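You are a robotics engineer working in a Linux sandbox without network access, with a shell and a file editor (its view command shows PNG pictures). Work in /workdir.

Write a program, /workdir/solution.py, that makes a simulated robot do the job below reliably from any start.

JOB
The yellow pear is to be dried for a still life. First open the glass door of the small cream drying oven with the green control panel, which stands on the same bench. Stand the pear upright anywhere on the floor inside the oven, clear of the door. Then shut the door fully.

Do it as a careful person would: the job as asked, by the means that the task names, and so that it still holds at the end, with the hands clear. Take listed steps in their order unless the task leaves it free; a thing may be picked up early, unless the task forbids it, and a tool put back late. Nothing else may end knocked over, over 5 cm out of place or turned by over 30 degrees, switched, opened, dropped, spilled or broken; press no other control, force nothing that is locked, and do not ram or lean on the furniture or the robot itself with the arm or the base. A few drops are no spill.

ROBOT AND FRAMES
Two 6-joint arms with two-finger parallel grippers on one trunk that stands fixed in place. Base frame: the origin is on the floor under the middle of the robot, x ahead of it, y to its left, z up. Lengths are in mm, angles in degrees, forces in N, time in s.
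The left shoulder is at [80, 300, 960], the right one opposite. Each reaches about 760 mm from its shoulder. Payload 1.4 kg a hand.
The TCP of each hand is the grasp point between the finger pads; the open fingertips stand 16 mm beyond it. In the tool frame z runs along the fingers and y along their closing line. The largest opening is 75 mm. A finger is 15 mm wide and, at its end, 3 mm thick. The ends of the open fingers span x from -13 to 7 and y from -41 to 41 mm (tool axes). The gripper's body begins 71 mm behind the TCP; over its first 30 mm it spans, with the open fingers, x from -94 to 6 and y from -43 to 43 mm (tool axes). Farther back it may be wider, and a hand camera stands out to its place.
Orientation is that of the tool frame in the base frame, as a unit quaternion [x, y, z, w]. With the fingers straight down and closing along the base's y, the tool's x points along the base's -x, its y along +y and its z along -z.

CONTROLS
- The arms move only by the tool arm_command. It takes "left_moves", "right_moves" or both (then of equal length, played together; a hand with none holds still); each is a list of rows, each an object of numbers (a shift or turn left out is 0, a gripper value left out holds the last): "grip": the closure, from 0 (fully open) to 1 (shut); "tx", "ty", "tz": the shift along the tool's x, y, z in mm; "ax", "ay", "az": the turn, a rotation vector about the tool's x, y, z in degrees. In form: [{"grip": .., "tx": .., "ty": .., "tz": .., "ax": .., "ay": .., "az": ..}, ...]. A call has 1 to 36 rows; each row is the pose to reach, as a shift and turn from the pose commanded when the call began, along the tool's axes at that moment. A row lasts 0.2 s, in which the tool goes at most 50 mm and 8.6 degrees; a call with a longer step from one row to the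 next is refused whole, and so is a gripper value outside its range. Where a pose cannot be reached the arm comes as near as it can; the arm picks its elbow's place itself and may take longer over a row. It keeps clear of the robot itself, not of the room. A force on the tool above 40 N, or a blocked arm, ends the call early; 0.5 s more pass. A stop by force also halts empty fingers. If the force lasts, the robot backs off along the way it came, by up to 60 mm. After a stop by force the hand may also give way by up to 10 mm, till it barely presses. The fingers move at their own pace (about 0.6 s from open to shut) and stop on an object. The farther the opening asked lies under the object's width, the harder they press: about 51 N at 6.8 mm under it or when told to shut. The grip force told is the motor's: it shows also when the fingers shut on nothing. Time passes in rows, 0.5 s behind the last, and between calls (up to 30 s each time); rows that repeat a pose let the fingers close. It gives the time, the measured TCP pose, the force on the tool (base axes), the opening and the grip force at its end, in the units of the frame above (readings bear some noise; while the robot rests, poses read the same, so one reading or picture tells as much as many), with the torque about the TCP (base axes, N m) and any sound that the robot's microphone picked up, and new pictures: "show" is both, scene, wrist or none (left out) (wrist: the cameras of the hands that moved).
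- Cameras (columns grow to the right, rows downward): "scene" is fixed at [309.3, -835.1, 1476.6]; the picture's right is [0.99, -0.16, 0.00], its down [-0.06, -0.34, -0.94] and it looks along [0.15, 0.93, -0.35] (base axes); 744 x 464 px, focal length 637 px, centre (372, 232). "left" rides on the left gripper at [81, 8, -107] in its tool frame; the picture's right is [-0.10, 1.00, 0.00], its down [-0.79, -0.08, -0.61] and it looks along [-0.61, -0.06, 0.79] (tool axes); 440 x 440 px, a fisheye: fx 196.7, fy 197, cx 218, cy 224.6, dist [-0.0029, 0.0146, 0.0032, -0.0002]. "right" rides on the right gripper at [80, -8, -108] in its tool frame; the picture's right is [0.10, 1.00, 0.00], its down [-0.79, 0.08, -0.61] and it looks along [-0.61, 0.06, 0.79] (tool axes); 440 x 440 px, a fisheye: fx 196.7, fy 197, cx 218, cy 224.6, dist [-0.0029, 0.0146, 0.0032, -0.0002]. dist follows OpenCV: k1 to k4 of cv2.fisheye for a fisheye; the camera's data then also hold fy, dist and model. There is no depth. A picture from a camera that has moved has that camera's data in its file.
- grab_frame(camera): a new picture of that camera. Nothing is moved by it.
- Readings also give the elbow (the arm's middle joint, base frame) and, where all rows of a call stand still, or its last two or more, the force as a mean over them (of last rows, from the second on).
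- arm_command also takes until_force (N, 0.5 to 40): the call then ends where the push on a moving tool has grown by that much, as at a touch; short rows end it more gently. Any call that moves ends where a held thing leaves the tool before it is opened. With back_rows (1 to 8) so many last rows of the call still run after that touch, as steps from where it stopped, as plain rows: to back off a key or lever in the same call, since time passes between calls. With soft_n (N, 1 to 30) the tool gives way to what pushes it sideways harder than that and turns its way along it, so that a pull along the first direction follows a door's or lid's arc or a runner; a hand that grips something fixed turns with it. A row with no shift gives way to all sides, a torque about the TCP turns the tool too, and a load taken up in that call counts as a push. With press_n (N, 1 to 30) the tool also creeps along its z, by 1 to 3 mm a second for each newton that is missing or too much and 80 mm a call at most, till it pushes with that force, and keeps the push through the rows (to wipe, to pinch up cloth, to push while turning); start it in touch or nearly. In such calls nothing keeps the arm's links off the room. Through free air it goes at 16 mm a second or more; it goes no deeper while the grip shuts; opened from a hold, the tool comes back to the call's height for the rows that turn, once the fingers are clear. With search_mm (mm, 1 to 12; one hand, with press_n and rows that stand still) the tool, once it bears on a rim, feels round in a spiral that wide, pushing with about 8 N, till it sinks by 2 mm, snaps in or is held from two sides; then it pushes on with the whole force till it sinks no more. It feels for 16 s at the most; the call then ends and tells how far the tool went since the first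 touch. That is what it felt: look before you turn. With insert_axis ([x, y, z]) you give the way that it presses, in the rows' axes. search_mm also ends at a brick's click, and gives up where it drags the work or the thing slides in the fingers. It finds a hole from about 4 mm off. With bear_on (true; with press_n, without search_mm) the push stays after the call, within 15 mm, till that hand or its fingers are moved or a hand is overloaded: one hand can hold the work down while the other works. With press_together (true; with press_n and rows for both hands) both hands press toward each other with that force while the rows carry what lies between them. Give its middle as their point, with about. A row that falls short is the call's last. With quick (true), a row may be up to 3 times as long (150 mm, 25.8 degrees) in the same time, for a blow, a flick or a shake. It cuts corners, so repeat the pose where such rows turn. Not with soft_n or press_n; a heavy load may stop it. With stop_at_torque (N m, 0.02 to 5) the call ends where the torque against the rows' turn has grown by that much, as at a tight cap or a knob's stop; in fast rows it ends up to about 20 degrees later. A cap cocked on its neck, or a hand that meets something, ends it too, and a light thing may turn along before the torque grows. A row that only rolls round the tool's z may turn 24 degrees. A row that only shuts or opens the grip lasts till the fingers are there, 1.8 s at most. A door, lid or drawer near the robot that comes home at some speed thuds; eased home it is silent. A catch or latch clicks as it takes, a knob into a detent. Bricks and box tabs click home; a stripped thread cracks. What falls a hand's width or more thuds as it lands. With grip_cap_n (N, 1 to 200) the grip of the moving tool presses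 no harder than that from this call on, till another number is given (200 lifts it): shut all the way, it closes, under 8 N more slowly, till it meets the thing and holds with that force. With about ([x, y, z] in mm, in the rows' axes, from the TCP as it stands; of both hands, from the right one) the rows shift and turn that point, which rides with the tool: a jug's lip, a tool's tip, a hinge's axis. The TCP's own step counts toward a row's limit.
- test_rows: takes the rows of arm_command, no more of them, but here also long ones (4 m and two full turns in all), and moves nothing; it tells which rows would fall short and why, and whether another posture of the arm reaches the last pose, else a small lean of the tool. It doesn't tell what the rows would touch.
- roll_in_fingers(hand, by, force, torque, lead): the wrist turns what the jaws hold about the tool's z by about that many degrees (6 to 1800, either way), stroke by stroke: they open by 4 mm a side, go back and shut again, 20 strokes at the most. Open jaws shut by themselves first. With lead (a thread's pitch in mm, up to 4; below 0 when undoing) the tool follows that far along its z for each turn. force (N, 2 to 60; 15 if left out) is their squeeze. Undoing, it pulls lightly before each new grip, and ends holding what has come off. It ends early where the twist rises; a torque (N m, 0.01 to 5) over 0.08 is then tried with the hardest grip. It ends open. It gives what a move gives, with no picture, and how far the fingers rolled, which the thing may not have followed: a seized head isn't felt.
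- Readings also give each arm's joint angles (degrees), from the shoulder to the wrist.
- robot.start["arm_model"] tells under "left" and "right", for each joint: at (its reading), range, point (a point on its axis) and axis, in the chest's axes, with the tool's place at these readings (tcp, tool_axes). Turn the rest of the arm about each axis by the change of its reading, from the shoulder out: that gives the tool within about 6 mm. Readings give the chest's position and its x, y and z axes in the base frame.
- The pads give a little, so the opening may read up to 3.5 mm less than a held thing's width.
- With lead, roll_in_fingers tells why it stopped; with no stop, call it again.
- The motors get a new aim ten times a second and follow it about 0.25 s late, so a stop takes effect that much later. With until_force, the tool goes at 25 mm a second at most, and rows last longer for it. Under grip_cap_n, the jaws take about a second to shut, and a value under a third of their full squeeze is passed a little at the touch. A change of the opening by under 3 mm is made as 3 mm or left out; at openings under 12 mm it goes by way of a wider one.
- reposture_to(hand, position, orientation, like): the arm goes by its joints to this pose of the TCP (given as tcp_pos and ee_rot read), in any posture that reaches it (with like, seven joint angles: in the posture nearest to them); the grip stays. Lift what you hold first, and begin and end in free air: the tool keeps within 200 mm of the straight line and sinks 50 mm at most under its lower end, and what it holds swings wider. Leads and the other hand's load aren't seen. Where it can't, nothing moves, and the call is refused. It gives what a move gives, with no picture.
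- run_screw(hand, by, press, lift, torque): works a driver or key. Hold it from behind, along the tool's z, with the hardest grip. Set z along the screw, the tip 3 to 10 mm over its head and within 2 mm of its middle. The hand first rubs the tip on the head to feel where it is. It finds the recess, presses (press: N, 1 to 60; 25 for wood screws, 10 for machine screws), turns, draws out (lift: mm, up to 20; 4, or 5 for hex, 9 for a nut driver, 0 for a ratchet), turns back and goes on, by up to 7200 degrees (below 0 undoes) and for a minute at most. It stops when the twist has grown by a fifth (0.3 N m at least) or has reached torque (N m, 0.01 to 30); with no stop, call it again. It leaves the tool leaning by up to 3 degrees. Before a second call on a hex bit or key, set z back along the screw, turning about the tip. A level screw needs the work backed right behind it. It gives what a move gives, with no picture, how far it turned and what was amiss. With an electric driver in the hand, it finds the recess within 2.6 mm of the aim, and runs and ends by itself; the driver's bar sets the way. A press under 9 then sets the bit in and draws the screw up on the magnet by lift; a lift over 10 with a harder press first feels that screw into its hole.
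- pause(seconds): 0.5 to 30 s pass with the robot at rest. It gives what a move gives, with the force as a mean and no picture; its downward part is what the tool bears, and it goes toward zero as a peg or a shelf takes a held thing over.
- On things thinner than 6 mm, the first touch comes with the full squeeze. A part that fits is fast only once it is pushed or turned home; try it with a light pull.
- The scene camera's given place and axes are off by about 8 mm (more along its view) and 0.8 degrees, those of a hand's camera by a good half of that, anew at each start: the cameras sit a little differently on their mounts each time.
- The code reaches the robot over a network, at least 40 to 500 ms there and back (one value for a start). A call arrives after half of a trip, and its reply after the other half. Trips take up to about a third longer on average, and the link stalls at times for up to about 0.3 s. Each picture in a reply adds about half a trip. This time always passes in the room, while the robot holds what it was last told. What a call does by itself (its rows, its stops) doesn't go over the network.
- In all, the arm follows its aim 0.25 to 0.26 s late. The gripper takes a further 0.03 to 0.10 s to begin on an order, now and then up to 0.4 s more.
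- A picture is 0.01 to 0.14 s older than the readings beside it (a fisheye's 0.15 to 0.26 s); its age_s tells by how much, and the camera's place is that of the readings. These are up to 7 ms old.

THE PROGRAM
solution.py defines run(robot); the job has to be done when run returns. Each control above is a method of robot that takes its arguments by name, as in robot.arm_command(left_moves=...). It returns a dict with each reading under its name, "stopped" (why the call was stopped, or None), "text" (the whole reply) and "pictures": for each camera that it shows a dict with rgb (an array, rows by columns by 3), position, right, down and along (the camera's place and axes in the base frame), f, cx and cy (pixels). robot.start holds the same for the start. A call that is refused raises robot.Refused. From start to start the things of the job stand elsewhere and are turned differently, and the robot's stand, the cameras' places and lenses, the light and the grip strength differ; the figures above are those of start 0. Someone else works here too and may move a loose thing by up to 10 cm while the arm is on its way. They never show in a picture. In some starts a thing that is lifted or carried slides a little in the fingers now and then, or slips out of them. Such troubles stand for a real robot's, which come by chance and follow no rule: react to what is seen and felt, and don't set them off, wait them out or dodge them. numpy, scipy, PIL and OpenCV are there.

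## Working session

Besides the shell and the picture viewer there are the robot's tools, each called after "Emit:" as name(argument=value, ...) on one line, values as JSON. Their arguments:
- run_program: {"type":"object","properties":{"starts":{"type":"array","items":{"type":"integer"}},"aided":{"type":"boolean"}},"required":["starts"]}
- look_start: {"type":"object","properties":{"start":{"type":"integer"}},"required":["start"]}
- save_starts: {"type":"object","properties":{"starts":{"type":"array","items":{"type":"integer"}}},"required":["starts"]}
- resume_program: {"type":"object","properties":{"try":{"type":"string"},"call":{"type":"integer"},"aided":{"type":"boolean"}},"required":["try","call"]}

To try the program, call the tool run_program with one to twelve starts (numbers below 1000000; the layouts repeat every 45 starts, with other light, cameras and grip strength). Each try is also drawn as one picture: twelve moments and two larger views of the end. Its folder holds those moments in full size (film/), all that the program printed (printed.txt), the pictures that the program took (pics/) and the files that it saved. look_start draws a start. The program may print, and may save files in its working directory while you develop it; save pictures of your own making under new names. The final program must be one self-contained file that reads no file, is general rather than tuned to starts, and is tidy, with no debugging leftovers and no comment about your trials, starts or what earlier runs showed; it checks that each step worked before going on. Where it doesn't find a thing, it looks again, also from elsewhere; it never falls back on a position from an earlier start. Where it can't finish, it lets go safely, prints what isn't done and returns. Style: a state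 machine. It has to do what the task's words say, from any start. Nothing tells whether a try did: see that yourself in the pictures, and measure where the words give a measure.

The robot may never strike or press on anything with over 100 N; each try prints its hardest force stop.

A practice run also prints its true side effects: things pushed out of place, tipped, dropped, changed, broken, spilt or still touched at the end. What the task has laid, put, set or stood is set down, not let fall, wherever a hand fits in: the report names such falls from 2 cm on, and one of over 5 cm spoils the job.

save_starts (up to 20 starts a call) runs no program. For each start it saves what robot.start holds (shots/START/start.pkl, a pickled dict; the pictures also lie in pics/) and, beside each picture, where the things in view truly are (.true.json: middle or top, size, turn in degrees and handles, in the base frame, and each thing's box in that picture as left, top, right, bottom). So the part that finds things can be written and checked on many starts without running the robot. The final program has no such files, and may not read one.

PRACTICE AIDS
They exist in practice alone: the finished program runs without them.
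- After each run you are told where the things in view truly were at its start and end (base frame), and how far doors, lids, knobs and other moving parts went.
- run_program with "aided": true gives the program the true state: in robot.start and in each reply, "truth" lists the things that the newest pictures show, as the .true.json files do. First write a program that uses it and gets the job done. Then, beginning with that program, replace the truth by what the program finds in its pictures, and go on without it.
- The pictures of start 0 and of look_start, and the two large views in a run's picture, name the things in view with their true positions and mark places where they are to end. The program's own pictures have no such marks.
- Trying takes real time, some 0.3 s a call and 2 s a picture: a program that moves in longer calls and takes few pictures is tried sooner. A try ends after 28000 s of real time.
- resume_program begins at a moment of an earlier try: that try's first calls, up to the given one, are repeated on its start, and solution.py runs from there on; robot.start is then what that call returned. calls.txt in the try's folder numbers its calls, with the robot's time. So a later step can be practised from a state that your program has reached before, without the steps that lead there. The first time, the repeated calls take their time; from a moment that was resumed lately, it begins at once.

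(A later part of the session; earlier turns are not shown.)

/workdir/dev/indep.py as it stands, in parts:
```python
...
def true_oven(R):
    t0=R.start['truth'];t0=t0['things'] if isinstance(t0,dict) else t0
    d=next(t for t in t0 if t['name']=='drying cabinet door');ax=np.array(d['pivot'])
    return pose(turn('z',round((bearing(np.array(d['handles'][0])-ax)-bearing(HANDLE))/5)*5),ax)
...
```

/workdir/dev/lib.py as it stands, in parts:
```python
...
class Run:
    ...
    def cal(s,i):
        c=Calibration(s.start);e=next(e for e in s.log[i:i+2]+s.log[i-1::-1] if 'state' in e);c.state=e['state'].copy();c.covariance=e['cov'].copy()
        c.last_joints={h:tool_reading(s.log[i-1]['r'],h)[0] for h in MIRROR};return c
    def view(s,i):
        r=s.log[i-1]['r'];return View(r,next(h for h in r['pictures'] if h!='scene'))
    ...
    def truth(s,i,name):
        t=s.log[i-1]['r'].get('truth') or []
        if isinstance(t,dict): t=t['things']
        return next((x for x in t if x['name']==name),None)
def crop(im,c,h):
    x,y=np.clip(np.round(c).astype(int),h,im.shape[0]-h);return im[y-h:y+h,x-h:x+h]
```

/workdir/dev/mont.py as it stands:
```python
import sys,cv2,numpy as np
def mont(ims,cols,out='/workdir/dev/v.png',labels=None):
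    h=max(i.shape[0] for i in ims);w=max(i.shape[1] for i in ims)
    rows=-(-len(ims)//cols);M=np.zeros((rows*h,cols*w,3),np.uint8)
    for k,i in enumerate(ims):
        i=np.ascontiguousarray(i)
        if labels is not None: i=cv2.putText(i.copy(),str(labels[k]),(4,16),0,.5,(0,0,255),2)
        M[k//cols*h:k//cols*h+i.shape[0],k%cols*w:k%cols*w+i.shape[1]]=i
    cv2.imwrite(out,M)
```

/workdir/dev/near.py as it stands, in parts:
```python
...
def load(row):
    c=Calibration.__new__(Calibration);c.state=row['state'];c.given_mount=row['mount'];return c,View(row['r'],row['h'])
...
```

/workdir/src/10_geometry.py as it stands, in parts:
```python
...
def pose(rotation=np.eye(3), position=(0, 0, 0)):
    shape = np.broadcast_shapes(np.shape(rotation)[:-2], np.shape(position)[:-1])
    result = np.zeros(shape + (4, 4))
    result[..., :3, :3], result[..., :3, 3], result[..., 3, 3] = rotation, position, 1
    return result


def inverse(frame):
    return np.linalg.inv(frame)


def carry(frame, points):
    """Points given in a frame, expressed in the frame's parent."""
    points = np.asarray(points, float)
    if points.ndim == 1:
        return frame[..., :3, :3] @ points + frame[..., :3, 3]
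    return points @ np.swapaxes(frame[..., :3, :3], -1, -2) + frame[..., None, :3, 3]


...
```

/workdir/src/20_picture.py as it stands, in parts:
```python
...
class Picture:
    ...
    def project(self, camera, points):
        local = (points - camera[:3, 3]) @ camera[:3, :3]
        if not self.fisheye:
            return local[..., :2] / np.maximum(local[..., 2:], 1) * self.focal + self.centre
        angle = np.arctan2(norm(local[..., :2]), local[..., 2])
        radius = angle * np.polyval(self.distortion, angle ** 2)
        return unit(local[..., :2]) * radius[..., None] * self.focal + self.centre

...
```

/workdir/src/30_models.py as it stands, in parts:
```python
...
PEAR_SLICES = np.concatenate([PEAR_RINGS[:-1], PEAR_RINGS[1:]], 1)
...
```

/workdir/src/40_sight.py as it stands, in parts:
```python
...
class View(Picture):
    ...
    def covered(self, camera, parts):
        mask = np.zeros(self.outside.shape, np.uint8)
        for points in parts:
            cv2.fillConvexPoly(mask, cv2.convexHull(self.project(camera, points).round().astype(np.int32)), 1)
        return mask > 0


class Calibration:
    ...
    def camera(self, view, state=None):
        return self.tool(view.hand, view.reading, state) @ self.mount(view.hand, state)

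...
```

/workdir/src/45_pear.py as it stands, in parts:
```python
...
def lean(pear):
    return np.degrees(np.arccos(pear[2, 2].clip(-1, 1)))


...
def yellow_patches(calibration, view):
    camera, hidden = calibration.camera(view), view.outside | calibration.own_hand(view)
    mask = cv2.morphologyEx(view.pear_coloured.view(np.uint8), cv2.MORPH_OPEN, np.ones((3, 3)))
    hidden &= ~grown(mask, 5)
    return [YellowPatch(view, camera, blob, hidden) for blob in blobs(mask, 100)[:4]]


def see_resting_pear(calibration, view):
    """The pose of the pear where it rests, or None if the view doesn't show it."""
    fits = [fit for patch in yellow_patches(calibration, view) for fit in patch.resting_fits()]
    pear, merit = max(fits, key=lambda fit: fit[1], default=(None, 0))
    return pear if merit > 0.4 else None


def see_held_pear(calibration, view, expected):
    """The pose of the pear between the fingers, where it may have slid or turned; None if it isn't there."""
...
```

```bash
cd /workdir && cat > dev/hv.py <<'E'
import sys;sys.path.insert(0,'/workdir/dev')
from lib import *
from indep import true_oven
ims=[]
for a in sys.argv[2:]:
    n,i=a.split(':');i=int(i);R=Run(n);c=R.cal(i+1);v=R.view(i);cam=c.camera(v);P=yellow_patches(c,v);z=2
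    t=R.truth(i,'pear');T=carry(inverse(true_oven(R)),t['centre'])-[0,0,18.5]
    im=cv2.resize((v.rgb[...,::-1].clip(0,255)/255)**.7*255,None,fx=z,fy=z,interpolation=cv2.INTER_CUBIC).clip(0,255).astype(np.uint8)
    def outline(m,col):
        cv2.drawContours(im,cv2.findContours(cv2.resize(m.view(np.uint8),None,fx=z,fy=z,interpolation=0),cv2.RETR_LIST,cv2.CHAIN_APPROX_NONE)[0],-1,col,1)
    for q in P: outline(q.blob,(255,0,255))
    if 45<v.opening<70: b=see_held_pear(c,v,pose(position=T))
    else: b=see_resting_pear(c,v)
    if b is not None: outline(v.covered(cam,carry(b,PEAR_SLICES)),(0,255,0));print(a,b[:3,3]-T,lean(b).round(),t['tilt'])
    ims.append(crop(im,v.project(cam,T+[0,0,18])*z,170)[::-1,::-1].copy())
mont(ims,int(sys.argv[1]),labels=[a[4:] for a in sys.argv[2:]])
E
python dev/hv.py 4 024_start15:36 024_start15:38 024_start15:40 024_start15:45 024_start15:53 024_start15:76 024_start13:37 024_start13:32
```

```text
024_start15:36 [3.3 1.2 1.8] 2.0 1
024_start15:38 [ 0.2  3.3 -4.4] 4.0 0
024_start15:40 [14.8 -8.  -0. ] 3.0 6
024_start15:45 [-2.8 -2.2 -5. ] 4.0 23
024_start15:76 [ -0.1 -12.1  12.2] 113.0 58
024_start13:37 [19.6 -8.2 15.8] 113.0 78
024_start13:32 [48.9 18.1  9.3] 113.0 78
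```

View /workdir/dev/v.png

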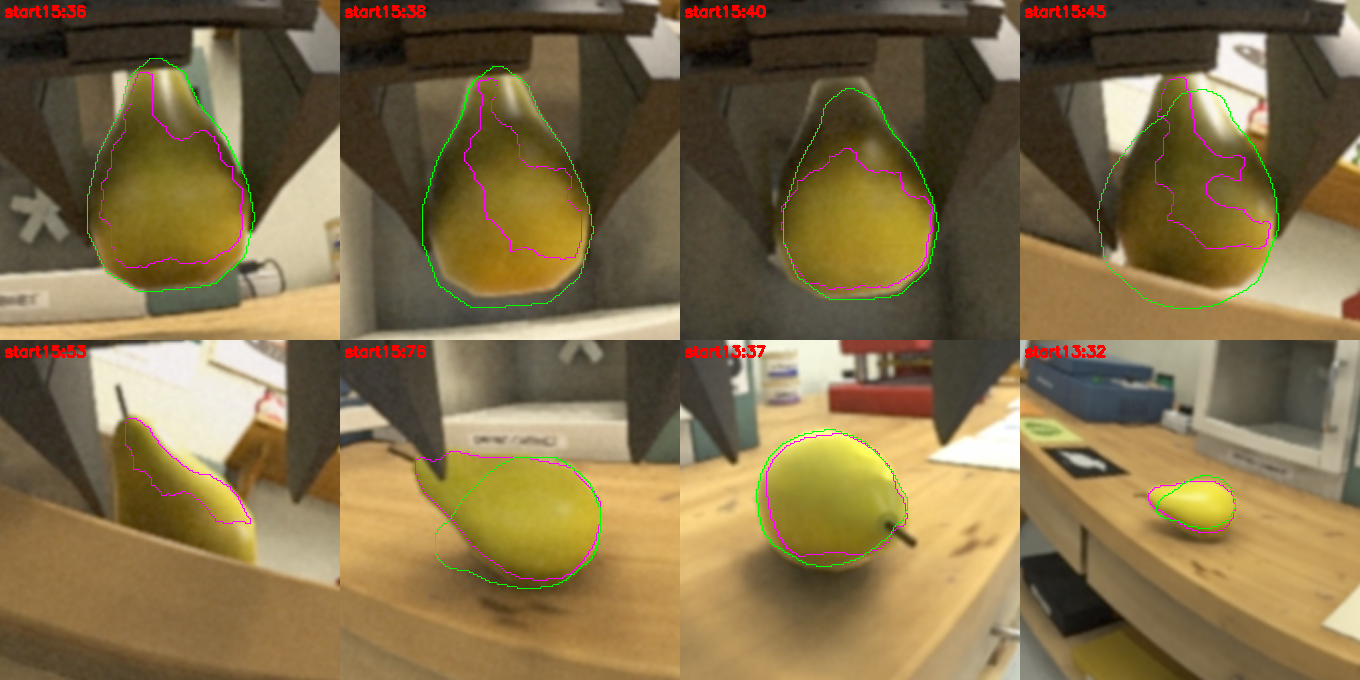

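```bash
cd /workdir && python dev/near.py 023_start4 023_start7 023_start8 023_start9 023_start24 024_start10 024_start11 024_start12 024_start13 024_start14 024_start15 024_start19 024_start22 && python - <<'E'
import pickle
rows=pickle.load(open('/workdir/dev/near.pkl','rb'))
print(sum(r['held'] and k[0]>'02' for k,r in rows.items()))
L=pickle.load(open('/workdir/runs/024_start13/log.pkl','rb'))['log']
t=L[36]['r']['truth'];t=t['things'] if isinstance(t,dict) else t
print([x for x in t if x['name']=='pear'])
L=pickle.load(open('/workdir/runs/024_start15/log.pkl','rb'))['log']
for i in (30,75):
    t=L[i]['r']['truth'];t=t['things'] if isinstance(t,dict) else t
    print([x for x in t if x['name']=='pear'])
E
sed -n '/^class YellowPatch/,$p' src/45_pear.py
```

```text
283
73
[{'name': 'pear', 'centre': [444.0, 27.0, 918.0], 'size': [66.0, 66.0, 97.0], 'yaw': -171.0, 'tilt': 78, 'foot_top_z': [870.0, 965.0]}]
[{'name': 'pear', 'centre': [487.0, -52.0, 928.0], 'size': [66.0, 66.0, 97.0], 'yaw': -125.0, 'tilt': 0, 'foot_top_z': [880.0, 977.0]}]
[{'name': 'pear', 'centre': [438.0, -18.0, 919.0], 'size': [66.0, 66.0, 97.0], 'yaw': -146.0, 'tilt': 58, 'foot_top_z': [865.0, 972.0]}]
class YellowPatch:
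    """A pear-coloured part of a view, to which poses of the pear are fitted."""

    def __init__(self, view, camera, blob, hidden):
        self.view, self.camera, self.hidden = view, camera, hidden
        self.blob, self.eye = ~grown(~grown(blob, 6), 6), camera[:3, 3]
        self.middle = view.rays(camera, np.argwhere(blob).mean(0)[::-1])

    def rim(self, mask):
        """Rays through the colour edges along a mask's outline, and their share of it."""
        contours = cv2.findContours(mask.view(np.uint8), cv2.RETR_EXTERNAL, cv2.CHAIN_APPROX_NONE)[0]
        contour = max(contours, key=len)[:, 0].astype(float)
        inward = unit(np.roll(contour, -3, 0) - np.roll(contour, 3, 0))[:, ::-1] * [1, -1]
        some = slice(None, None, 1 + len(contour) // 70)
        return self.view.rays(self.camera, self.view.find_rim(contour[some], inward[some], self.hidden))

    def fit(self, guess, slack, resting=True):
        """The pose near the guess that fits best, and its merit from 0 to 1.
        Seen from above, a resting pear's underside merges with its shadow and is left out.
        A held pear is a little slimmer, as the fingers squeeze it."""
        distance = norm(guess[:3, 3] - self.eye)
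        noise, squeeze = 0.5 + 0.4 * distance / self.view.focal[0], 0 if resting else 0.9
        step, shape = np.zeros(6), self.blob
        for _ in range(3):
            rays = self.rim(shape)
            if resting and self.middle[2] < -0.12:
                rays = rays[(self.middle[2] - rays[:, 2]) * distance < 22]
            if in_oven(guess[:3, 3]) or guess[0, 3] > BENCH_EDGE and self.eye[2] < 3:
                rays = rays[~below_ledges(self.eye, rays)]

            def misses(trial):
                pear = nudged(guess, trial)
                gaps = (pear_gaps(carry(inverse(pear), self.eye), rays @ pear[:3, :3]) + squeeze) / noise
                return np.r_[np.sign(gaps) * np.sqrt(np.log1p(gaps ** 2)), trial / slack]

            result = least_squares(misses, step, method="lm", x_scale=np.minimum(slack, 5), ftol=0.01, max_nfev=60)
            step, pear = result.x, nudged(guess, result.x)
            shape = self.view.covered(self.camera, carry(pear, PEAR_SLICES))
            if len(rays) < 12 or shape.sum() < 50:
                return pear, 0
        shown = shape & ~self.hidden
        filled = min((shown & self.blob).sum() / (0.8 * shown.sum() + 1), 1)
        contained = (shape & self.blob).sum() / self.blob.sum()
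        return pear, filled * contained * np.exp(-0.5 * result.cost / len(rays))

    def resting_fits(self):
        """The fits of a pear that stands or lies on the bench or on the oven's floor."""
        distance = PEAR_SIZE * self.view.focal[0] / np.sqrt(self.blob.sum())
        for level in (0, FLOOR):
            steep = self.middle[2] < -0.2
            reach = (level + BELLY + 8 - self.eye[2]) / self.middle[2] if steep else distance
            spot = self.eye + reach * self.middle
            on_level = in_oven(spot + 40 * X_AXIS) if level else BENCH_EDGE - 40 < spot[0] < FRONT + 40
            if not (on_level and 0.55 < reach / distance < 1.5 and abs(spot[2] - level - BELLY) < 45):
                continue
            spot[2] = level + BELLY
            pear, merit = self.fit(pose(position=spot), np.array([60, 60, 3, 1.5, 1.5, 1.5]))
            yield pose(position=pear[:3, 3]), merit * (in_oven(pear[:3, 3]) == (level > 0))
            for heading in range(0, 360, 45) if merit < 0.7 else ():
                guess = lying(spot - 10 * turn("z", heading)[:, 0], heading)
                pear, merit = self.fit(guess, np.array([60, 60, 3, 1.5, 1.5, 40]))
                yield lying(pear[:3, 3], bearing(pear[:3, 2])), merit * (in_oven(pear[:3, 3]) == (level > 0))


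def yellow_patches(calibration, view):
    camera, hidden = calibration.camera(view), view.outside | calibration.own_hand(view)
    mask = cv2.morphologyEx(view.pear_coloured.view(np.uint8), cv2.MORPH_OPEN, np.ones((3, 3)))
    hidden &= ~grown(mask, 5)
    return [YellowPatch(view, camera, blob, hidden) for blob in blobs(mask, 100)[:4]]


def see_resting_pear(calibration, view):
    """The pose of the pear where it rests, or None if the view doesn't show it."""
    fits = [fit for patch in yellow_patches(calibration, view) for fit in patch.resting_fits()]
    pear, merit = max(fits, key=lambda fit: fit[1], default=(None, 0))
    return pear if merit > 0.4 else None


def see_held_pear(calibration, view, expected):
    """The pose of the pear between the fingers, where it may have slid or turned; None if it isn't there."""
    patches, closing = yellow_patches(calibration, view)[:2], calibration.tool(view.hand, view.reading)[:3, 1]
    pear, merit = None, 0
    for slid, turned in zip(*grid((0, 15, 30), (0, -25, 25))):
        guess = nudged(expected, np.r_[-slid * Z_AXIS, turned * closing])
        for patch in patches if merit < 0.6 else ():
            pear, merit = max((pear, merit), patch.fit(guess, np.array([6, 6, 6, 4, 4, 4]), resting=False),
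                              key=lambda fit: fit[1])
    return pear if merit > 0.3 else None
```

```bash
cd /workdir; ls; wc -l src/*; ls dev; ls tries 2>/dev/null | tail -20
```

```text
dev
pics
runs
shots
solution.py
src
src_bak_2156
start0
  149 src/10_geometry.py
  153 src/20_picture.py
  120 src/30_models.py
  153 src/40_sight.py
   32 src/42_door.py
  136 src/45_pear.py
  153 src/50_room.py
  188 src/60_plans.py
  114 src/70_arm.py
  353 src/80_job.py
 1551 total
ba.py
ba2.pkl
ba2.py
batch.py
batch2.py
build.py
bundle.py
chain.py
cmp.py
e1.py
e2.py
ebias.py
elb.py
elb2.py
feas.py
fing.py
fitq.py
fo.py
gaps.py
geo.py
hv.py
indep.py
k0.py
kin0.py
lib.py
lie.py
m0.png
m12.png
m18.png
m24.png
m36.png
m6.png
mont.py
n.sh
near.pkl
near.py
ov.py
pbias.py
pe.py
pe.sh
pe0.pkl
pe1.pkl
pearfit.py
pearfit2.py
pes.py
pfit3.py
ph.py
pics.py
pv.py
replay.py
resume.py
rimplot.py
shares.py
stands.py
summ.py
t1.py
t2.py
t3.py
t4.py
t5.py
t6.py
t7.py
trace.py
trk.py
v.png
v0.png
v2.png
wrap.py
x1.py
```

```bash
cd /workdir; cat src/10_geometry.py src/20_picture.py src/30_models.py
```

```text
from typing import NamedTuple

import cv2
import numpy as np
from scipy.ndimage import map_coordinates
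from scipy.optimize import least_squares
from scipy.sparse.csgraph import dijkstra
from scipy.spatial.transform import Rotation

X_AXIS, Y_AXIS, Z_AXIS = np.eye(3)


# ------------------------------------------------------------------ geometry

def turn(axis, degrees):
    """Rotation matrices about the axis "x", "y" or "z"."""
    angle = np.radians(degrees)
    k = "xyz".index(axis)
    i, j = (k + 1) % 3, (k + 2) % 3
    rotation = np.zeros(np.shape(angle) + (3, 3))
    rotation[..., k, k] = 1
    rotation[..., i, i] = rotation[..., j, j] = np.cos(angle)
    rotation[..., j, i], rotation[..., i, j] = np.sin(angle), -np.sin(angle)
    return rotation


def pose(rotation=np.eye(3), position=(0, 0, 0)):
    shape = np.broadcast_shapes(np.shape(rotation)[:-2], np.shape(position)[:-1])
    result = np.zeros(shape + (4, 4))
    result[..., :3, :3], result[..., :3, 3], result[..., 3, 3] = rotation, position, 1
    return result


def inverse(frame):
    return np.linalg.inv(frame)


def carry(frame, points):
    """Points given in a frame, expressed in the frame's parent."""
    points = np.asarray(points, float)
    if points.ndim == 1:
        return frame[..., :3, :3] @ points + frame[..., :3, 3]
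    return points @ np.swapaxes(frame[..., :3, :3], -1, -2) + frame[..., None, :3, 3]


def shifted(frame, shift):
    return pose(frame[..., :3, :3], frame[..., :3, 3] + shift)


def nudged(frame, step):
    """The frame shifted by step[:3] and turned by step[3:], along its parent's axes."""
    rotation = Rotation.from_rotvec(step[..., 3:], degrees=True).as_matrix()
    return pose(rotation @ frame[..., :3, :3], frame[..., :3, 3] + step[..., :3])


def difference(a, b):
    """The step that nudges frame b to frame a."""
    rotation = Rotation.from_matrix(a[..., :3, :3] @ np.swapaxes(b[..., :3, :3], -1, -2))
    return np.concatenate([a[..., :3, 3] - b[..., :3, 3], rotation.as_rotvec(degrees=True)], -1)


def norm(vectors):
    return np.linalg.norm(vectors, axis=-1)


def extent(steps):
    """The size of a step in mm, with a degree counted as 5.5 mm."""
    return np.maximum(norm(steps[..., :3]), 5.5 * norm(steps[..., 3:]))


def unit(vectors):
    return vectors / (norm(vectors)[..., None] + 1e-9)


def bearing(vector):
    return np.degrees(np.arctan2(vector[..., 1], vector[..., 0]))


def pointing(yaw, pitch, roll=0.0):
    """Tool orientation: fingers toward yaw, sloping down by pitch, camera underneath."""
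    return turn("z", yaw) @ turn("y", 90 + np.asarray(pitch)) @ turn("z", roll)


def backed(tool, distance):
    """The tool drawn back along its fingers."""
    return shifted(tool, -distance * tool[..., :3, 2])


def straight(*frames):
    """Closely spaced poses along straight lines through the frames."""
    poses = [frames[0][None]]
    for a, b in zip(frames, frames[1:]):
        step = difference(b, a)
        count = int(extent(step) / 12) + 1
        poses.append(nudged(a, step * np.arange(1, count + 1)[:, None] / count))
    return np.concatenate(poses)


def grid(*axes):
    """All combinations of the values, as one flat array for each axis."""
    return [values.ravel() for values in np.meshgrid(*axes, indexing="ij")]


# ---------------------------------------------------------------- kinematics

MIRROR = {"left": -1, "right": 1}
ARM_FOOT = {"left": np.array([60.0, 300, 960]), "right": np.array([60.0, -300, 960])}
SHOULDER_OFFSET, UPPER_ARM, FOREARM, WRIST_LINK = 20.0, 264.0, (-60.0, 0, 245.0), 74.0
WRIST_TO_TCP = np.array([44.0, 0, 166.3])
JOINT_LOW = np.array([-140.0, -85, 18, -86, 5, -115])
JOINT_HIGH = np.array([140.0, 115, 172, 86, 175, 115])
STRETCHED_ELBOW = np.degrees(np.arctan2(-FOREARM[0], FOREARM[2]))
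FULL_OPENING = 75.0


def link_frames(hand, joints):
    """Base-frame poses of upper arm, forearm, wrist link and tool."""
    side, q = MIRROR[hand], np.moveaxis(joints, -1, 0)
    foot = pose(turn("z", side * q[0]), ARM_FOOT[hand])
    upper = foot @ pose(turn("y", q[1]), SHOULDER_OFFSET * X_AXIS)
    fore = upper @ pose(turn("y", q[2]), UPPER_ARM * Z_AXIS)
    wrist = fore @ pose(turn("y", q[3]), FOREARM)
    flange = wrist @ pose(turn("x", side * (q[4] - 90)) @ turn("z", side * q[5]), WRIST_LINK * Z_AXIS)
    return upper, fore, wrist, flange @ pose(position=WRIST_TO_TCP)


def forward(hand, joints):
    return link_frames(hand, joints)[-1]


def solve_joints(hand, tool):
    """Elbow-up joint angles for base-frame tool poses; the arm is stretched where they are too far."""
    side = MIRROR[hand]
    wrist = carry(tool, -WRIST_TO_TCP) - ARM_FOOT[hand]
    heading = bearing(wrist)
    local = turn("z", -heading) @ tool[..., :3, :3]
    slope = (np.degrees(np.arctan2(local[..., 0, 2], local[..., 2, 2])) + 60) % 360 - 60
    swivel = -np.degrees(np.arcsin(local[..., 1, 2].clip(-1, 1)))
    roll = bearing((turn("x", -swivel) @ turn("y", -slope) @ local)[..., 0])
    out = norm(wrist[..., :2]) - SHOULDER_OFFSET - WRIST_LINK * np.sin(np.radians(slope))
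    up = wrist[..., 2] - WRIST_LINK * np.cos(np.radians(slope))
    fore = norm(FOREARM)
    cosine = (out ** 2 + up ** 2 - UPPER_ARM ** 2 - fore ** 2) / (2 * UPPER_ARM * fore)
    bend = np.arccos(cosine.clip(-1, 1))
    shoulder = np.degrees(np.arctan2(out, up)
                          - np.arctan2(fore * np.sin(bend), UPPER_ARM + fore * np.cos(bend)))
    elbow = np.degrees(bend) + STRETCHED_ELBOW
    return np.stack([side * heading, shoulder, elbow, slope - shoulder - elbow,
                     90 + side * swivel, side * roll], -1)


# ------------------------------------------------------------------ pictures

BRIGHT, WARM = range(2)


class Picture:
    """A camera's picture, its lens, and the colour measures in which edges are sought."""

    def __init__(self, data):
        self.fisheye = data.get("model") == "fisheye"
        self.focal = np.array([data["f"], data.get("fy", data["f"])])
        self.centre = np.array([data["cx"], data["cy"]])
        self.distortion = np.r_[1, data["dist"]][::-1] if self.fisheye else None
        axes = np.array([data["right"], data["down"], data["along"]]).T
        self.given_pose = pose(Rotation.from_matrix(axes).as_matrix(), data["position"])
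        self.rgb = cv2.GaussianBlur(data["rgb"].astype(np.float32), (0, 0), 0.7)
        red, green, blue = np.moveaxis(self.rgb, 2, 0)
        grey = self.rgb.mean(2)
        self.level = grey[grey > 20].mean()
        yellow = green - 0.5 * red - 0.65 * blue
        self.measures = np.array([grey / (0.3 * self.level), (red - blue) / (0.36 * grey + 4)])
        self.pear_coloured = (yellow > 0.17 * green + 3) & (blue < 0.45 * green) & (green < 1.15 * red)
        self.outside = np.zeros(grey.shape, bool)
        if self.fisheye:
            count, regions = cv2.connectedComponents((self.rgb.max(2) < 12).astype(np.uint8))
            corners = regions[[0, 0, -1, -1], [0, -1, 0, -1]]
            self.outside = grown(np.isin(regions, corners[corners > 0]), 3)

    def panel_coloured(self):
        """The pixels that are a dull green beside the picture's pale parts."""
        brightest = self.rgb.max(2)
        pale = (brightest > self.level) & (brightest < 245) & (self.rgb.min(2) > 0.65 * brightest)
        red, green, blue = np.moveaxis(cv2.blur(self.rgb, (3, 3)) / np.median(self.rgb[pale], 0), 2, 0)
        return (green > 1.1 * red) & (green < 1.7 * red) & (abs(blue - green) < 0.16 * green) & (green < 0.9)

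    def project(self, camera, points):
        local = (points - camera[:3, 3]) @ camera[:3, :3]
        if not self.fisheye:
            return local[..., :2] / np.maximum(local[..., 2:], 1) * self.focal + self.centre
        angle = np.arctan2(norm(local[..., :2]), local[..., 2])
        radius = angle * np.polyval(self.distortion, angle ** 2)
        return unit(local[..., :2]) * radius[..., None] * self.focal + self.centre

    def rays(self, camera, pixels):
        flat = (np.asarray(pixels, float) - self.centre) / self.focal
        radius = norm(flat)
        angle = radius if self.fisheye else np.arctan(radius)
        for _ in range(4 * self.fisheye):
            angle = radius / np.polyval(self.distortion, angle ** 2)
        local = np.concatenate([unit(flat) * np.sin(angle)[..., None], np.cos(angle)[..., None]], -1)
        return local @ camera[:3, :3].T

    def find_edges(self, pixels, normals, measures, reach, hidden):
        """Where each measure rises along the normal, near the pixel; and which were found."""
        steps = np.arange(-reach - 1, reach + 1.1, 0.5)
        across = pixels[:, None] + normals[:, None] * steps[:, None]
        spots = across[:, :, None] + (normals[:, ::-1] * [1, -1])[:, None, None] * [[-1.5], [0], [1.5]]
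        layer = np.broadcast_to(np.reshape(measures, (-1, 1, 1)), spots.shape[:3])
        values = map_coordinates(self.measures, [layer, spots[..., 1], spots[..., 0]],
                                 order=1, mode="nearest").mean(2)
        rise, steps = values[:, 4:] - values[:, :-4], steps[2:-2]
        rise[lookup(hidden, across[:, 2:-2], True)] = 0
        before, here, after = rise[:, :-2], rise[:, 1:-1], rise[:, 2:]
        peak = (here > before) & (here >= after) & (before > 0) & (after > 0)
        merit = peak * here / (1 + abs(here)) * np.exp(-0.5 * (steps[1:-1] / reach) ** 2)
        best = np.arange(len(pixels)), merit.argmax(1)
        curvature = np.minimum(before[best] - 2 * here[best] + after[best], -1e-6)
        found = merit[best] > 0.13
        offset = found * (steps[1:-1][best[1]] + 0.25 * (before[best] - after[best]) / curvature)
        return pixels + normals * offset[:, None], found

    def find_rim(self, pixels, inward, hidden):
        """Points near the pixels where the colour changes fastest into that of the pear."""
        steps = np.arange(-6, 6.1, 0.5)
        across = pixels[:, None] + inward[:, None] * steps[:, None]
        colours = cv2.remap(self.rgb, across.astype(np.float32), None, cv2.INTER_LINEAR)
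        within = colours[:, 8:]
        yellow = (0.75 - within[..., 2] / (within[..., 1] + 1)).clip(0, 0.25) / 0.25
        rise, steps = norm(colours[:, 5:-3] - colours[:, 3:-5]) * yellow, steps[4:-4]
        peak = rise.argmax(1)
        weights = (rise - 0.5 * rise.max(1, keepdims=True)).clip(0) * (abs(np.arange(17) - peak[:, None]) <= 3)
        offsets = (weights * steps).sum(1) / (weights.sum(1) + 1e-6)
        found = (rise.max(1) > 0.06 * self.level) & (peak > 0) & (peak < 16) & ~lookup(hidden, across[:, 8], True)
        return (pixels + inward * offsets[:, None])[found]

    def slopes(self, blur, hidden):
        """Blurred gradients of the measures, for matching from far off."""
        smooth = np.array([cv2.GaussianBlur(layer, (0, 0), blur) for layer in self.measures])
        gradient = np.stack(np.gradient(smooth, axis=(2, 1)), -1)
        return 2 * blur * gradient * ~hidden[..., None]


def grown(mask, pixels):
    disc = cv2.getStructuringElement(cv2.MORPH_ELLIPSE, (2 * pixels + 1,) * 2)
    return cv2.dilate(mask.astype(np.uint8), disc) > 0


def lookup(mask, pixels, beyond):
    return map_coordinates(mask.view(np.uint8), [pixels[..., 1], pixels[..., 0]], order=0, cval=beyond) > 0


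def blobs(mask, least):
    """The connected parts of a mask with at least so many pixels, largest first."""
    count, regions, stats, _ = cv2.connectedComponentsWithStats(mask.astype(np.uint8))
    areas = stats[:, cv2.CC_STAT_AREA]
    return [regions == k for k in sorted(range(1, count), key=lambda k: -areas[k]) if areas[k] >= least]


class Edges:
    """Points on a thing's edges, each with the edge's direction, the side toward
    which a colour measure rises, and that measure."""

    def __init__(self, lines):
        rows = [[*(np.multiply(a, 1 - t) + np.multiply(b, t)), *unit(np.subtract(b, a)), *rising, measure]
                for a, b, rising, measure, count in lines for t in (np.arange(count) + 1) / (count + 1)]
        self.points, self.along, self.rising, measures = np.split(np.array(rows, float), [3, 6, 9], 1)
        self.measures = measures[:, 0].astype(int)

    def seen(self, picture, camera):
        pixels = picture.project(camera, self.points)
        normals = unit(picture.project(camera, self.points + self.along) - pixels)[:, ::-1] * [1, -1]
        side = ((picture.project(camera, self.points + self.rising) - pixels) * normals).sum(1)
        return pixels, normals * np.sign(side)[:, None]

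    def agreement(self, picture, camera, slopes, shifts):
        """How well the edges lie on the picture's gradients, for each shift in pixels."""
        pixels, normals = self.seen(picture, camera)
        spots = (pixels + shifts[:, None]).round().astype(int).clip(0, np.array(slopes.shape[2:0:-1]) - 1)
        return np.tanh((slopes[self.measures, spots[..., 1], spots[..., 0]] * normals).sum(-1))

    def fit(self, picture, camera, spread, hidden, step):
        """Refines a step away from the expected camera pose, whose covariance is spread.
        Returns the step, the information that the picture gave on it, the number
        of edge points that agree and their share among those in sight."""
        prior = np.linalg.cholesky(np.linalg.inv(spread)).T
        for reach in (6, 4, 3, 2, 2):
            pixels, normals = self.seen(picture, nudged(camera, step))
            targets, found = picture.find_edges(pixels, normals, self.measures, reach, hidden)

            def misses(trial):
                return ((picture.project(nudged(camera, trial), self.points) - targets) * normals).sum(1)

            for _ in range(3):
                miss = misses(step)
                slope = np.array([misses(step + 0.01 * e) - miss for e in np.eye(6)]).T / 0.01
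                weight = found / (1 + (miss / (reach / 3)) ** 2)
                information = slope.T @ (slope * weight[:, None])
                step = step - np.linalg.solve(information + prior.T @ prior,
                                              slope.T @ (weight * miss) + prior.T @ prior @ step)
        agreeing = (found & (abs(misses(step)) < 1.2)).sum()
        return step, information, agreeing, agreeing / max((~lookup(hidden, pixels, True)).sum(), 1)


# -------------------------------------------------------- shapes of the things
# The oven's frame has its origin on the bench under the door's hinge; x points
# into the oven, y to the left and z up. All plans are made in this frame.

FRONT, OVEN_LEFT, PANEL_LEFT, OVEN_RIGHT, OVEN_HEIGHT = 16.0, 0.5, -317.5, -406.5, 286.0
CHAMBER_LEFT, CHAMBER_RIGHT, CHAMBER_BACK, FLOOR, CEILING = -13.0, -303.0, 270.0, 50.0, 270.5
DOOR_WIDTH, DOOR_THICKNESS, DOOR_BOTTOM, DOOR_TOP, DOOR_STOP = 316.0, 13.0, 53.0, 286.5, 115.0
WINDOW = (-28.5, -278.3, 80.4, 258.5)
HANDLE, HANDLE_RADIUS = np.array([-36.0, -296, 170]), 5.0
PANEL_MIDDLE = np.array([FRONT, -363, 190])
BENCH_EDGE = -303.0

# The pear's frame has its origin in the belly and z toward the stem. The outline
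# gives radius and height, from the middle of the foot to the top.
BELLY = 30.0
PEAR_OUTLINE = np.array([(0, 0), (15, 0), (26.5, 8.5), (32.2, 24), (31.7, 36), (26, 55),
                         (16.2, 74), (12.8, 87.5), (3.8, 97), (0, 97)]) - [0, BELLY]
PEAR_RADIUS, LYING_LEAN = 33.0, 113.0
PEAR_SIZE = 68.0  # the root of the area that it shows
PEAR_SPHERES = np.array([(0, 0, 1, 31), (0, 0, 28, 23), (0, 0, 52, 14), (0, 0, 73, 6)], float)
PEAR_RINGS = np.stack([np.insert(PEAR_OUTLINE, 1, 0, 1) @ turn("z", spin) for spin in range(0, 360, 20)], 1)
PEAR_SLICES = np.concatenate([PEAR_RINGS[:-1], PEAR_RINGS[1:]], 1)


def door_pose(angle):
    return pose(turn("z", -np.asarray(angle, float)))


def upright_lines(x, y, low, high, rising, measure, count):
    return [((x, y, low), (x, y, high), rising * Y_AXIS, measure, count)]


def level_lines(x, left, right, z, rising, measure, count):
    return [((x, left, z), (x, right, z), rising * Z_AXIS, measure, count)]


def patch_lines(left, right, low, high, brighter, count):
    return (upright_lines(FRONT, left, low, high, -brighter, BRIGHT, count)
            + upright_lines(FRONT, right, low, high, brighter, BRIGHT, count)
            + level_lines(FRONT, left, right, low, brighter, BRIGHT, 7)
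            + level_lines(FRONT, left, right, high, -brighter, BRIGHT, 7))


def oven_edges(eye, door_shut):
    """The edges of the oven's front that show from a place."""
    x, y, z = eye
    corner = FRONT + 3  # rounded edges show a little behind the front
    lines = (patch_lines(-333.5, -391.7, 208.6, 228.9, -1, 3)  # display
             + patch_lines(-330.2, -395, 67.8, 132.2, 1, 7)    # plate of the power knob
             + level_lines(FRONT, OVEN_LEFT, OVEN_RIGHT, 4.2, -1, WARM, 32)
             + upright_lines(corner, PANEL_LEFT, 0, FLOOR, 1, BRIGHT, 4))
    if z < OVEN_HEIGHT:
        lines += level_lines(corner, PANEL_LEFT, OVEN_RIGHT, OVEN_HEIGHT, 1, BRIGHT, 8)
    if y > OVEN_RIGHT:
        lines += upright_lines(corner, OVEN_RIGHT, 0, OVEN_HEIGHT, -1, BRIGHT, 20)
    else:
        lines += [((FRONT, OVEN_RIGHT, 6), (300, OVEN_RIGHT, 6), -Z_AXIS, WARM, 12)]
    if y < OVEN_LEFT:
        lines += upright_lines(corner, OVEN_LEFT, 0, FLOOR, 1, WARM, 4)
    if door_shut and y > -300:
        lines += upright_lines(5, -DOOR_WIDTH, DOOR_BOTTOM, DOOR_TOP, 1, BRIGHT, 16)
    else:
        lines += upright_lines(corner, PANEL_LEFT, FLOOR, OVEN_HEIGHT, 1, BRIGHT, 16)
    if not door_shut:
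        lines += (level_lines(corner, CHAMBER_LEFT, CHAMBER_RIGHT, CEILING, 1, BRIGHT, 12)
                  + upright_lines(corner, CHAMBER_RIGHT, FLOOR, CEILING, -1, BRIGHT, 10))
        if z < FLOOR:
            lines += level_lines(corner, CHAMBER_LEFT, CHAMBER_RIGHT, FLOOR + 1, -1, BRIGHT, 20)
    else:
        left, right, low, high = WINDOW
        lines += (level_lines(1.5, 0, -DOOR_WIDTH, DOOR_BOTTOM, 1, BRIGHT, 20)
                  + level_lines(0.5, left, right, high, 1, BRIGHT, 16)
                  + level_lines(9 * (z > low), left, right, low, -1, BRIGHT, 16)
                  + upright_lines(14 * (y < left), left, low, high, 1, BRIGHT, 12)
                  + upright_lines(2.5, right, low, high, -1, BRIGHT, 12))
    return Edges(lines)


def door_outline(eye):
    """Points on the door's and its handle's outline as seen from a place, and the
    directions of the edges there; all in the door's frame."""
    lines = []
    for (left, right, low, high), outward in (((0, -DOOR_WIDTH, DOOR_BOTTOM, DOOR_TOP), 1), (WINDOW, -1)):
        corners = np.array([(0, left, low), (0, right, low), (0, right, high), (0, left, high)], float)
        for a, b, side in zip(corners, np.roll(corners, -1, 0), (-Z_AXIS, -Y_AXIS, Z_AXIS, Y_AXIS)):
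            depth = DOOR_THICKNESS * ((eye[0] < 0) == (outward * side @ (eye - a) > 0)) * X_AXIS
            if outward == 1 or not 0 < eye[0] < DOOR_THICKNESS:
                lines.append((a + depth, b + depth, side, BRIGHT, 4 if a[1] == b[1] > -100 else 16))
    if eye[0] < 0:
        beside = unit(np.cross(eye - HANDLE, Z_AXIS))
        for middle in (HANDLE + HANDLE_RADIUS * beside, HANDLE - HANDLE_RADIUS * beside):
            lines.append((middle - 42 * Z_AXIS, middle + 42 * Z_AXIS, beside, BRIGHT, 10))
    return Edges(lines)


def finger_edges(hand):
    """The outline of the open fingers as their own camera sees it, in the tool frame."""
    outlines = [(-1, [(-3.2, 37.5, 15.8), (-20.1, 37.5, -1.5), (-35, 37.5, -25.2), (-48.7, 37.5, -45.7)]),
                (1, [(7, 40, 10.4), (7, 45.3, -18.7), (7, 52.8, -38), (7, 62.3, -53.9)]),
                (1, [(-0.5, -37.5, 14.7), (-17.6, -37.5, -1), (-29, -37.5, -19.8), (-38.3, -37.5, -35.6)]),
                (-1, [(7, -40.5, 10.3), (7, -45.3, -14.5), (7, -54.1, -35.4), (7, -60.2, -52), (7, -60.3, -65.6)])]
    flip = np.array([1, MIRROR[hand], 1])
    return Edges([(a * flip, b * flip, rising * flip * Y_AXIS, BRIGHT, 5)
                  for rising, corners in outlines for a, b in zip(corners, corners[1:])])


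def box_outline(low, high):
    """Points along the edges of a box."""
    shares = np.array(grid(*[np.linspace(0, 1, 9)] * 3)).T
    return low + shares[(shares % 1 == 0).sum(1) >= 2] * np.subtract(high, low)


def gripper_parts(opening):
    """Points whose hulls cover the fingers and the gripper's body, in the tool frame."""
    finger = np.array([(7, 0, 16), (7, 3.5, 16), (-6, 0, 16), (-20, 0, -2), (-55, 0, -55),
                       (7, 0, -60), (7, 25, -54), (7, 25, -68)]) + opening / 2 * Y_AXIS
    return [finger, finger * [1, -1, 1], box_outline((-94, -50, -101), (6, 50, -69)),
            box_outline((-74, -28, -230), (-14, 28, -100))]
```

```bash
cd /workdir; cat src/45_pear.py
```

```text
# ---------------------------------------------------------- finding the pear

def lean(pear):
    return np.degrees(np.arccos(pear[2, 2].clip(-1, 1)))


def lying(spot, heading):
    """The pear on its side, with its belly at the spot and its stem toward the heading."""
    return pose(turn("z", heading) @ turn("y", LYING_LEAN), spot)


def in_oven(point):
    return FRONT < point[0] < CHAMBER_BACK and CHAMBER_RIGHT < point[1] < CHAMBER_LEFT


def height(pear):
    """How far the pear is above the bench or the oven's floor."""
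    return carry(pear, PEAR_RINGS)[..., 2].min() - FLOOR * in_oven(pear[:3, 3])


def displacement(a, b):
    """How far the pear's belly or neck has moved between two poses."""
    return norm(carry(a, PEAR_SPHERES[:3, :3]) - carry(b, PEAR_SPHERES[:3, :3])).max()


def pear_gaps(eye, rays):
    """By how much each ray passes the pear, all in the pear's frame; negative where it cuts it."""
    lengths = ((15 * Z_AXIS - eye) * rays).sum(1)[:, None] + np.arange(-48, 49, 4.0)
    points = eye + rays[:, None] * lengths[..., None]
    flat = np.stack([norm(points[..., :2]), points[..., 2]], -1)
    offsets, sides = flat[..., None, :] - PEAR_OUTLINE[:-1], np.diff(PEAR_OUTLINE, axis=0)
    shares = ((offsets * sides).sum(-1) / (sides ** 2).sum(-1)).clip(0, 1)
    distances = norm(offsets - sides * shares[..., None]).min(-1)
    inside = flat[..., 0] < np.interp(flat[..., 1], *PEAR_OUTLINE[1:-1, ::-1].T, left=-1, right=-1)
    return np.where(inside, -distances, distances).min(1)


def below_ledges(eye, rays):
    """Which rays pass under the front edge of the bench or of the oven's floor."""
    blocked = np.zeros(rays.shape[:-1], bool)
    for x, z in ((BENCH_EDGE, 0), (FRONT, FLOOR)):
        if eye[0] < x and eye[2] < z + 3 and (z == 0 or eye[0] > -220):
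            blocked |= (z + 3 - eye[2]) * rays[..., 0] > (x - eye[0]) * rays[..., 2]
    return blocked


class YellowPatch:
    """A pear-coloured part of a view, to which poses of the pear are fitted."""

    def __init__(self, view, camera, blob, hidden):
        self.view, self.camera, self.hidden = view, camera, hidden
        self.blob, self.eye = ~grown(~grown(blob, 6), 6), camera[:3, 3]
        self.middle = view.rays(camera, np.argwhere(blob).mean(0)[::-1])

    def rim(self, mask):
        """Rays through the colour edges along a mask's outline, and their share of it."""
        contours = cv2.findContours(mask.view(np.uint8), cv2.RETR_EXTERNAL, cv2.CHAIN_APPROX_NONE)[0]
        contour = max(contours, key=len)[:, 0].astype(float)
        inward = unit(np.roll(contour, -3, 0) - np.roll(contour, 3, 0))[:, ::-1] * [1, -1]
        some = slice(None, None, 1 + len(contour) // 70)
        return self.view.rays(self.camera, self.view.find_rim(contour[some], inward[some], self.hidden))

    def fit(self, guess, slack, resting=True):
        """The pose near the guess that fits best, and its merit from 0 to 1.
        Seen from above, a resting pear's underside merges with its shadow and is left out.
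        A held pear is a little slimmer, as the fingers squeeze it."""
        distance = norm(guess[:3, 3] - self.eye)
        noise, squeeze = 0.5 + 0.4 * distance / self.view.focal[0], 0 if resting else 0.9
        step, shape = np.zeros(6), self.blob
        for _ in range(3):
            rays = self.rim(shape)
            if resting and self.middle[2] < -0.12:
                rays = rays[(self.middle[2] - rays[:, 2]) * distance < 22]
            if in_oven(guess[:3, 3]) or guess[0, 3] > BENCH_EDGE and self.eye[2] < 3:
                rays = rays[~below_ledges(self.eye, rays)]

            def misses(trial):
                pear = nudged(guess, trial)
                gaps = (pear_gaps(carry(inverse(pear), self.eye), rays @ pear[:3, :3]) + squeeze) / noise
                return np.r_[np.sign(gaps) * np.sqrt(np.log1p(gaps ** 2)), trial / slack]

            result = least_squares(misses, step, method="lm", x_scale=np.minimum(slack, 5), ftol=0.01, max_nfev=60)
            step, pear = result.x, nudged(guess, result.x)
            shape = self.view.covered(self.camera, carry(pear, PEAR_SLICES))
            if len(rays) < 12 or shape.sum() < 50:
                return pear, 0
        shown = shape & ~self.hidden
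        filled = min((shown & self.blob).sum() / (0.8 * shown.sum() + 1), 1)
        contained = (shape & self.blob).sum() / self.blob.sum()
        return pear, filled * contained * np.exp(-0.5 * result.cost / len(rays))

    def resting_fits(self):
        """The fits of a pear that stands or lies on the bench or on the oven's floor."""
        distance = PEAR_SIZE * self.view.focal[0] / np.sqrt(self.blob.sum())
        for level in (0, FLOOR):
            steep = self.middle[2] < -0.2
            reach = (level + BELLY + 8 - self.eye[2]) / self.middle[2] if steep else distance
            spot = self.eye + reach * self.middle
            on_level = in_oven(spot + 40 * X_AXIS) if level else BENCH_EDGE - 40 < spot[0] < FRONT + 40
            if not (on_level and 0.55 < reach / distance < 1.5 and abs(spot[2] - level - BELLY) < 45):
                continue
            spot[2] = level + BELLY
            pear, merit = self.fit(pose(position=spot), np.array([60, 60, 3, 1.5, 1.5, 1.5]))
            yield pose(position=pear[:3, 3]), merit * (in_oven(pear[:3, 3]) == (level > 0))
            for heading in range(0, 360, 45) if merit < 0.7 else ():
                guess = lying(spot - 10 * turn("z", heading)[:, 0], heading)
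                pear, merit = self.fit(guess, np.array([60, 60, 3, 1.5, 1.5, 40]))
                yield lying(pear[:3, 3], bearing(pear[:3, 2])), merit * (in_oven(pear[:3, 3]) == (level > 0))


def yellow_patches(calibration, view):
    camera, hidden = calibration.camera(view), view.outside | calibration.own_hand(view)
    mask = cv2.morphologyEx(view.pear_coloured.view(np.uint8), cv2.MORPH_OPEN, np.ones((3, 3)))
    hidden &= ~grown(mask, 5)
    return [YellowPatch(view, camera, blob, hidden) for blob in blobs(mask, 100)[:4]]


def see_resting_pear(calibration, view):
    """The pose of the pear where it rests, or None if the view doesn't show it."""
    fits = [fit for patch in yellow_patches(calibration, view) for fit in patch.resting_fits()]
    pear, merit = max(fits, key=lambda fit: fit[1], default=(None, 0))
    return pear if merit > 0.4 else None


def see_held_pear(calibration, view, expected):
    """The pose of the pear between the fingers, where it may have slid or turned; None if it isn't there."""
    patches, closing = yellow_patches(calibration, view)[:2], calibration.tool(view.hand, view.reading)[:3, 1]
    pear, merit = None, 0
    for slid, turned in zip(*grid((0, 15, 30), (0, -25, 25))):
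        guess = nudged(expected, np.r_[-slid * Z_AXIS, turned * closing])
        for patch in patches if merit < 0.6 else ():
            pear, merit = max((pear, merit), patch.fit(guess, np.array([6, 6, 6, 4, 4, 4]), resting=False),
                              key=lambda fit: fit[1])
    return pear if merit > 0.3 else None
```

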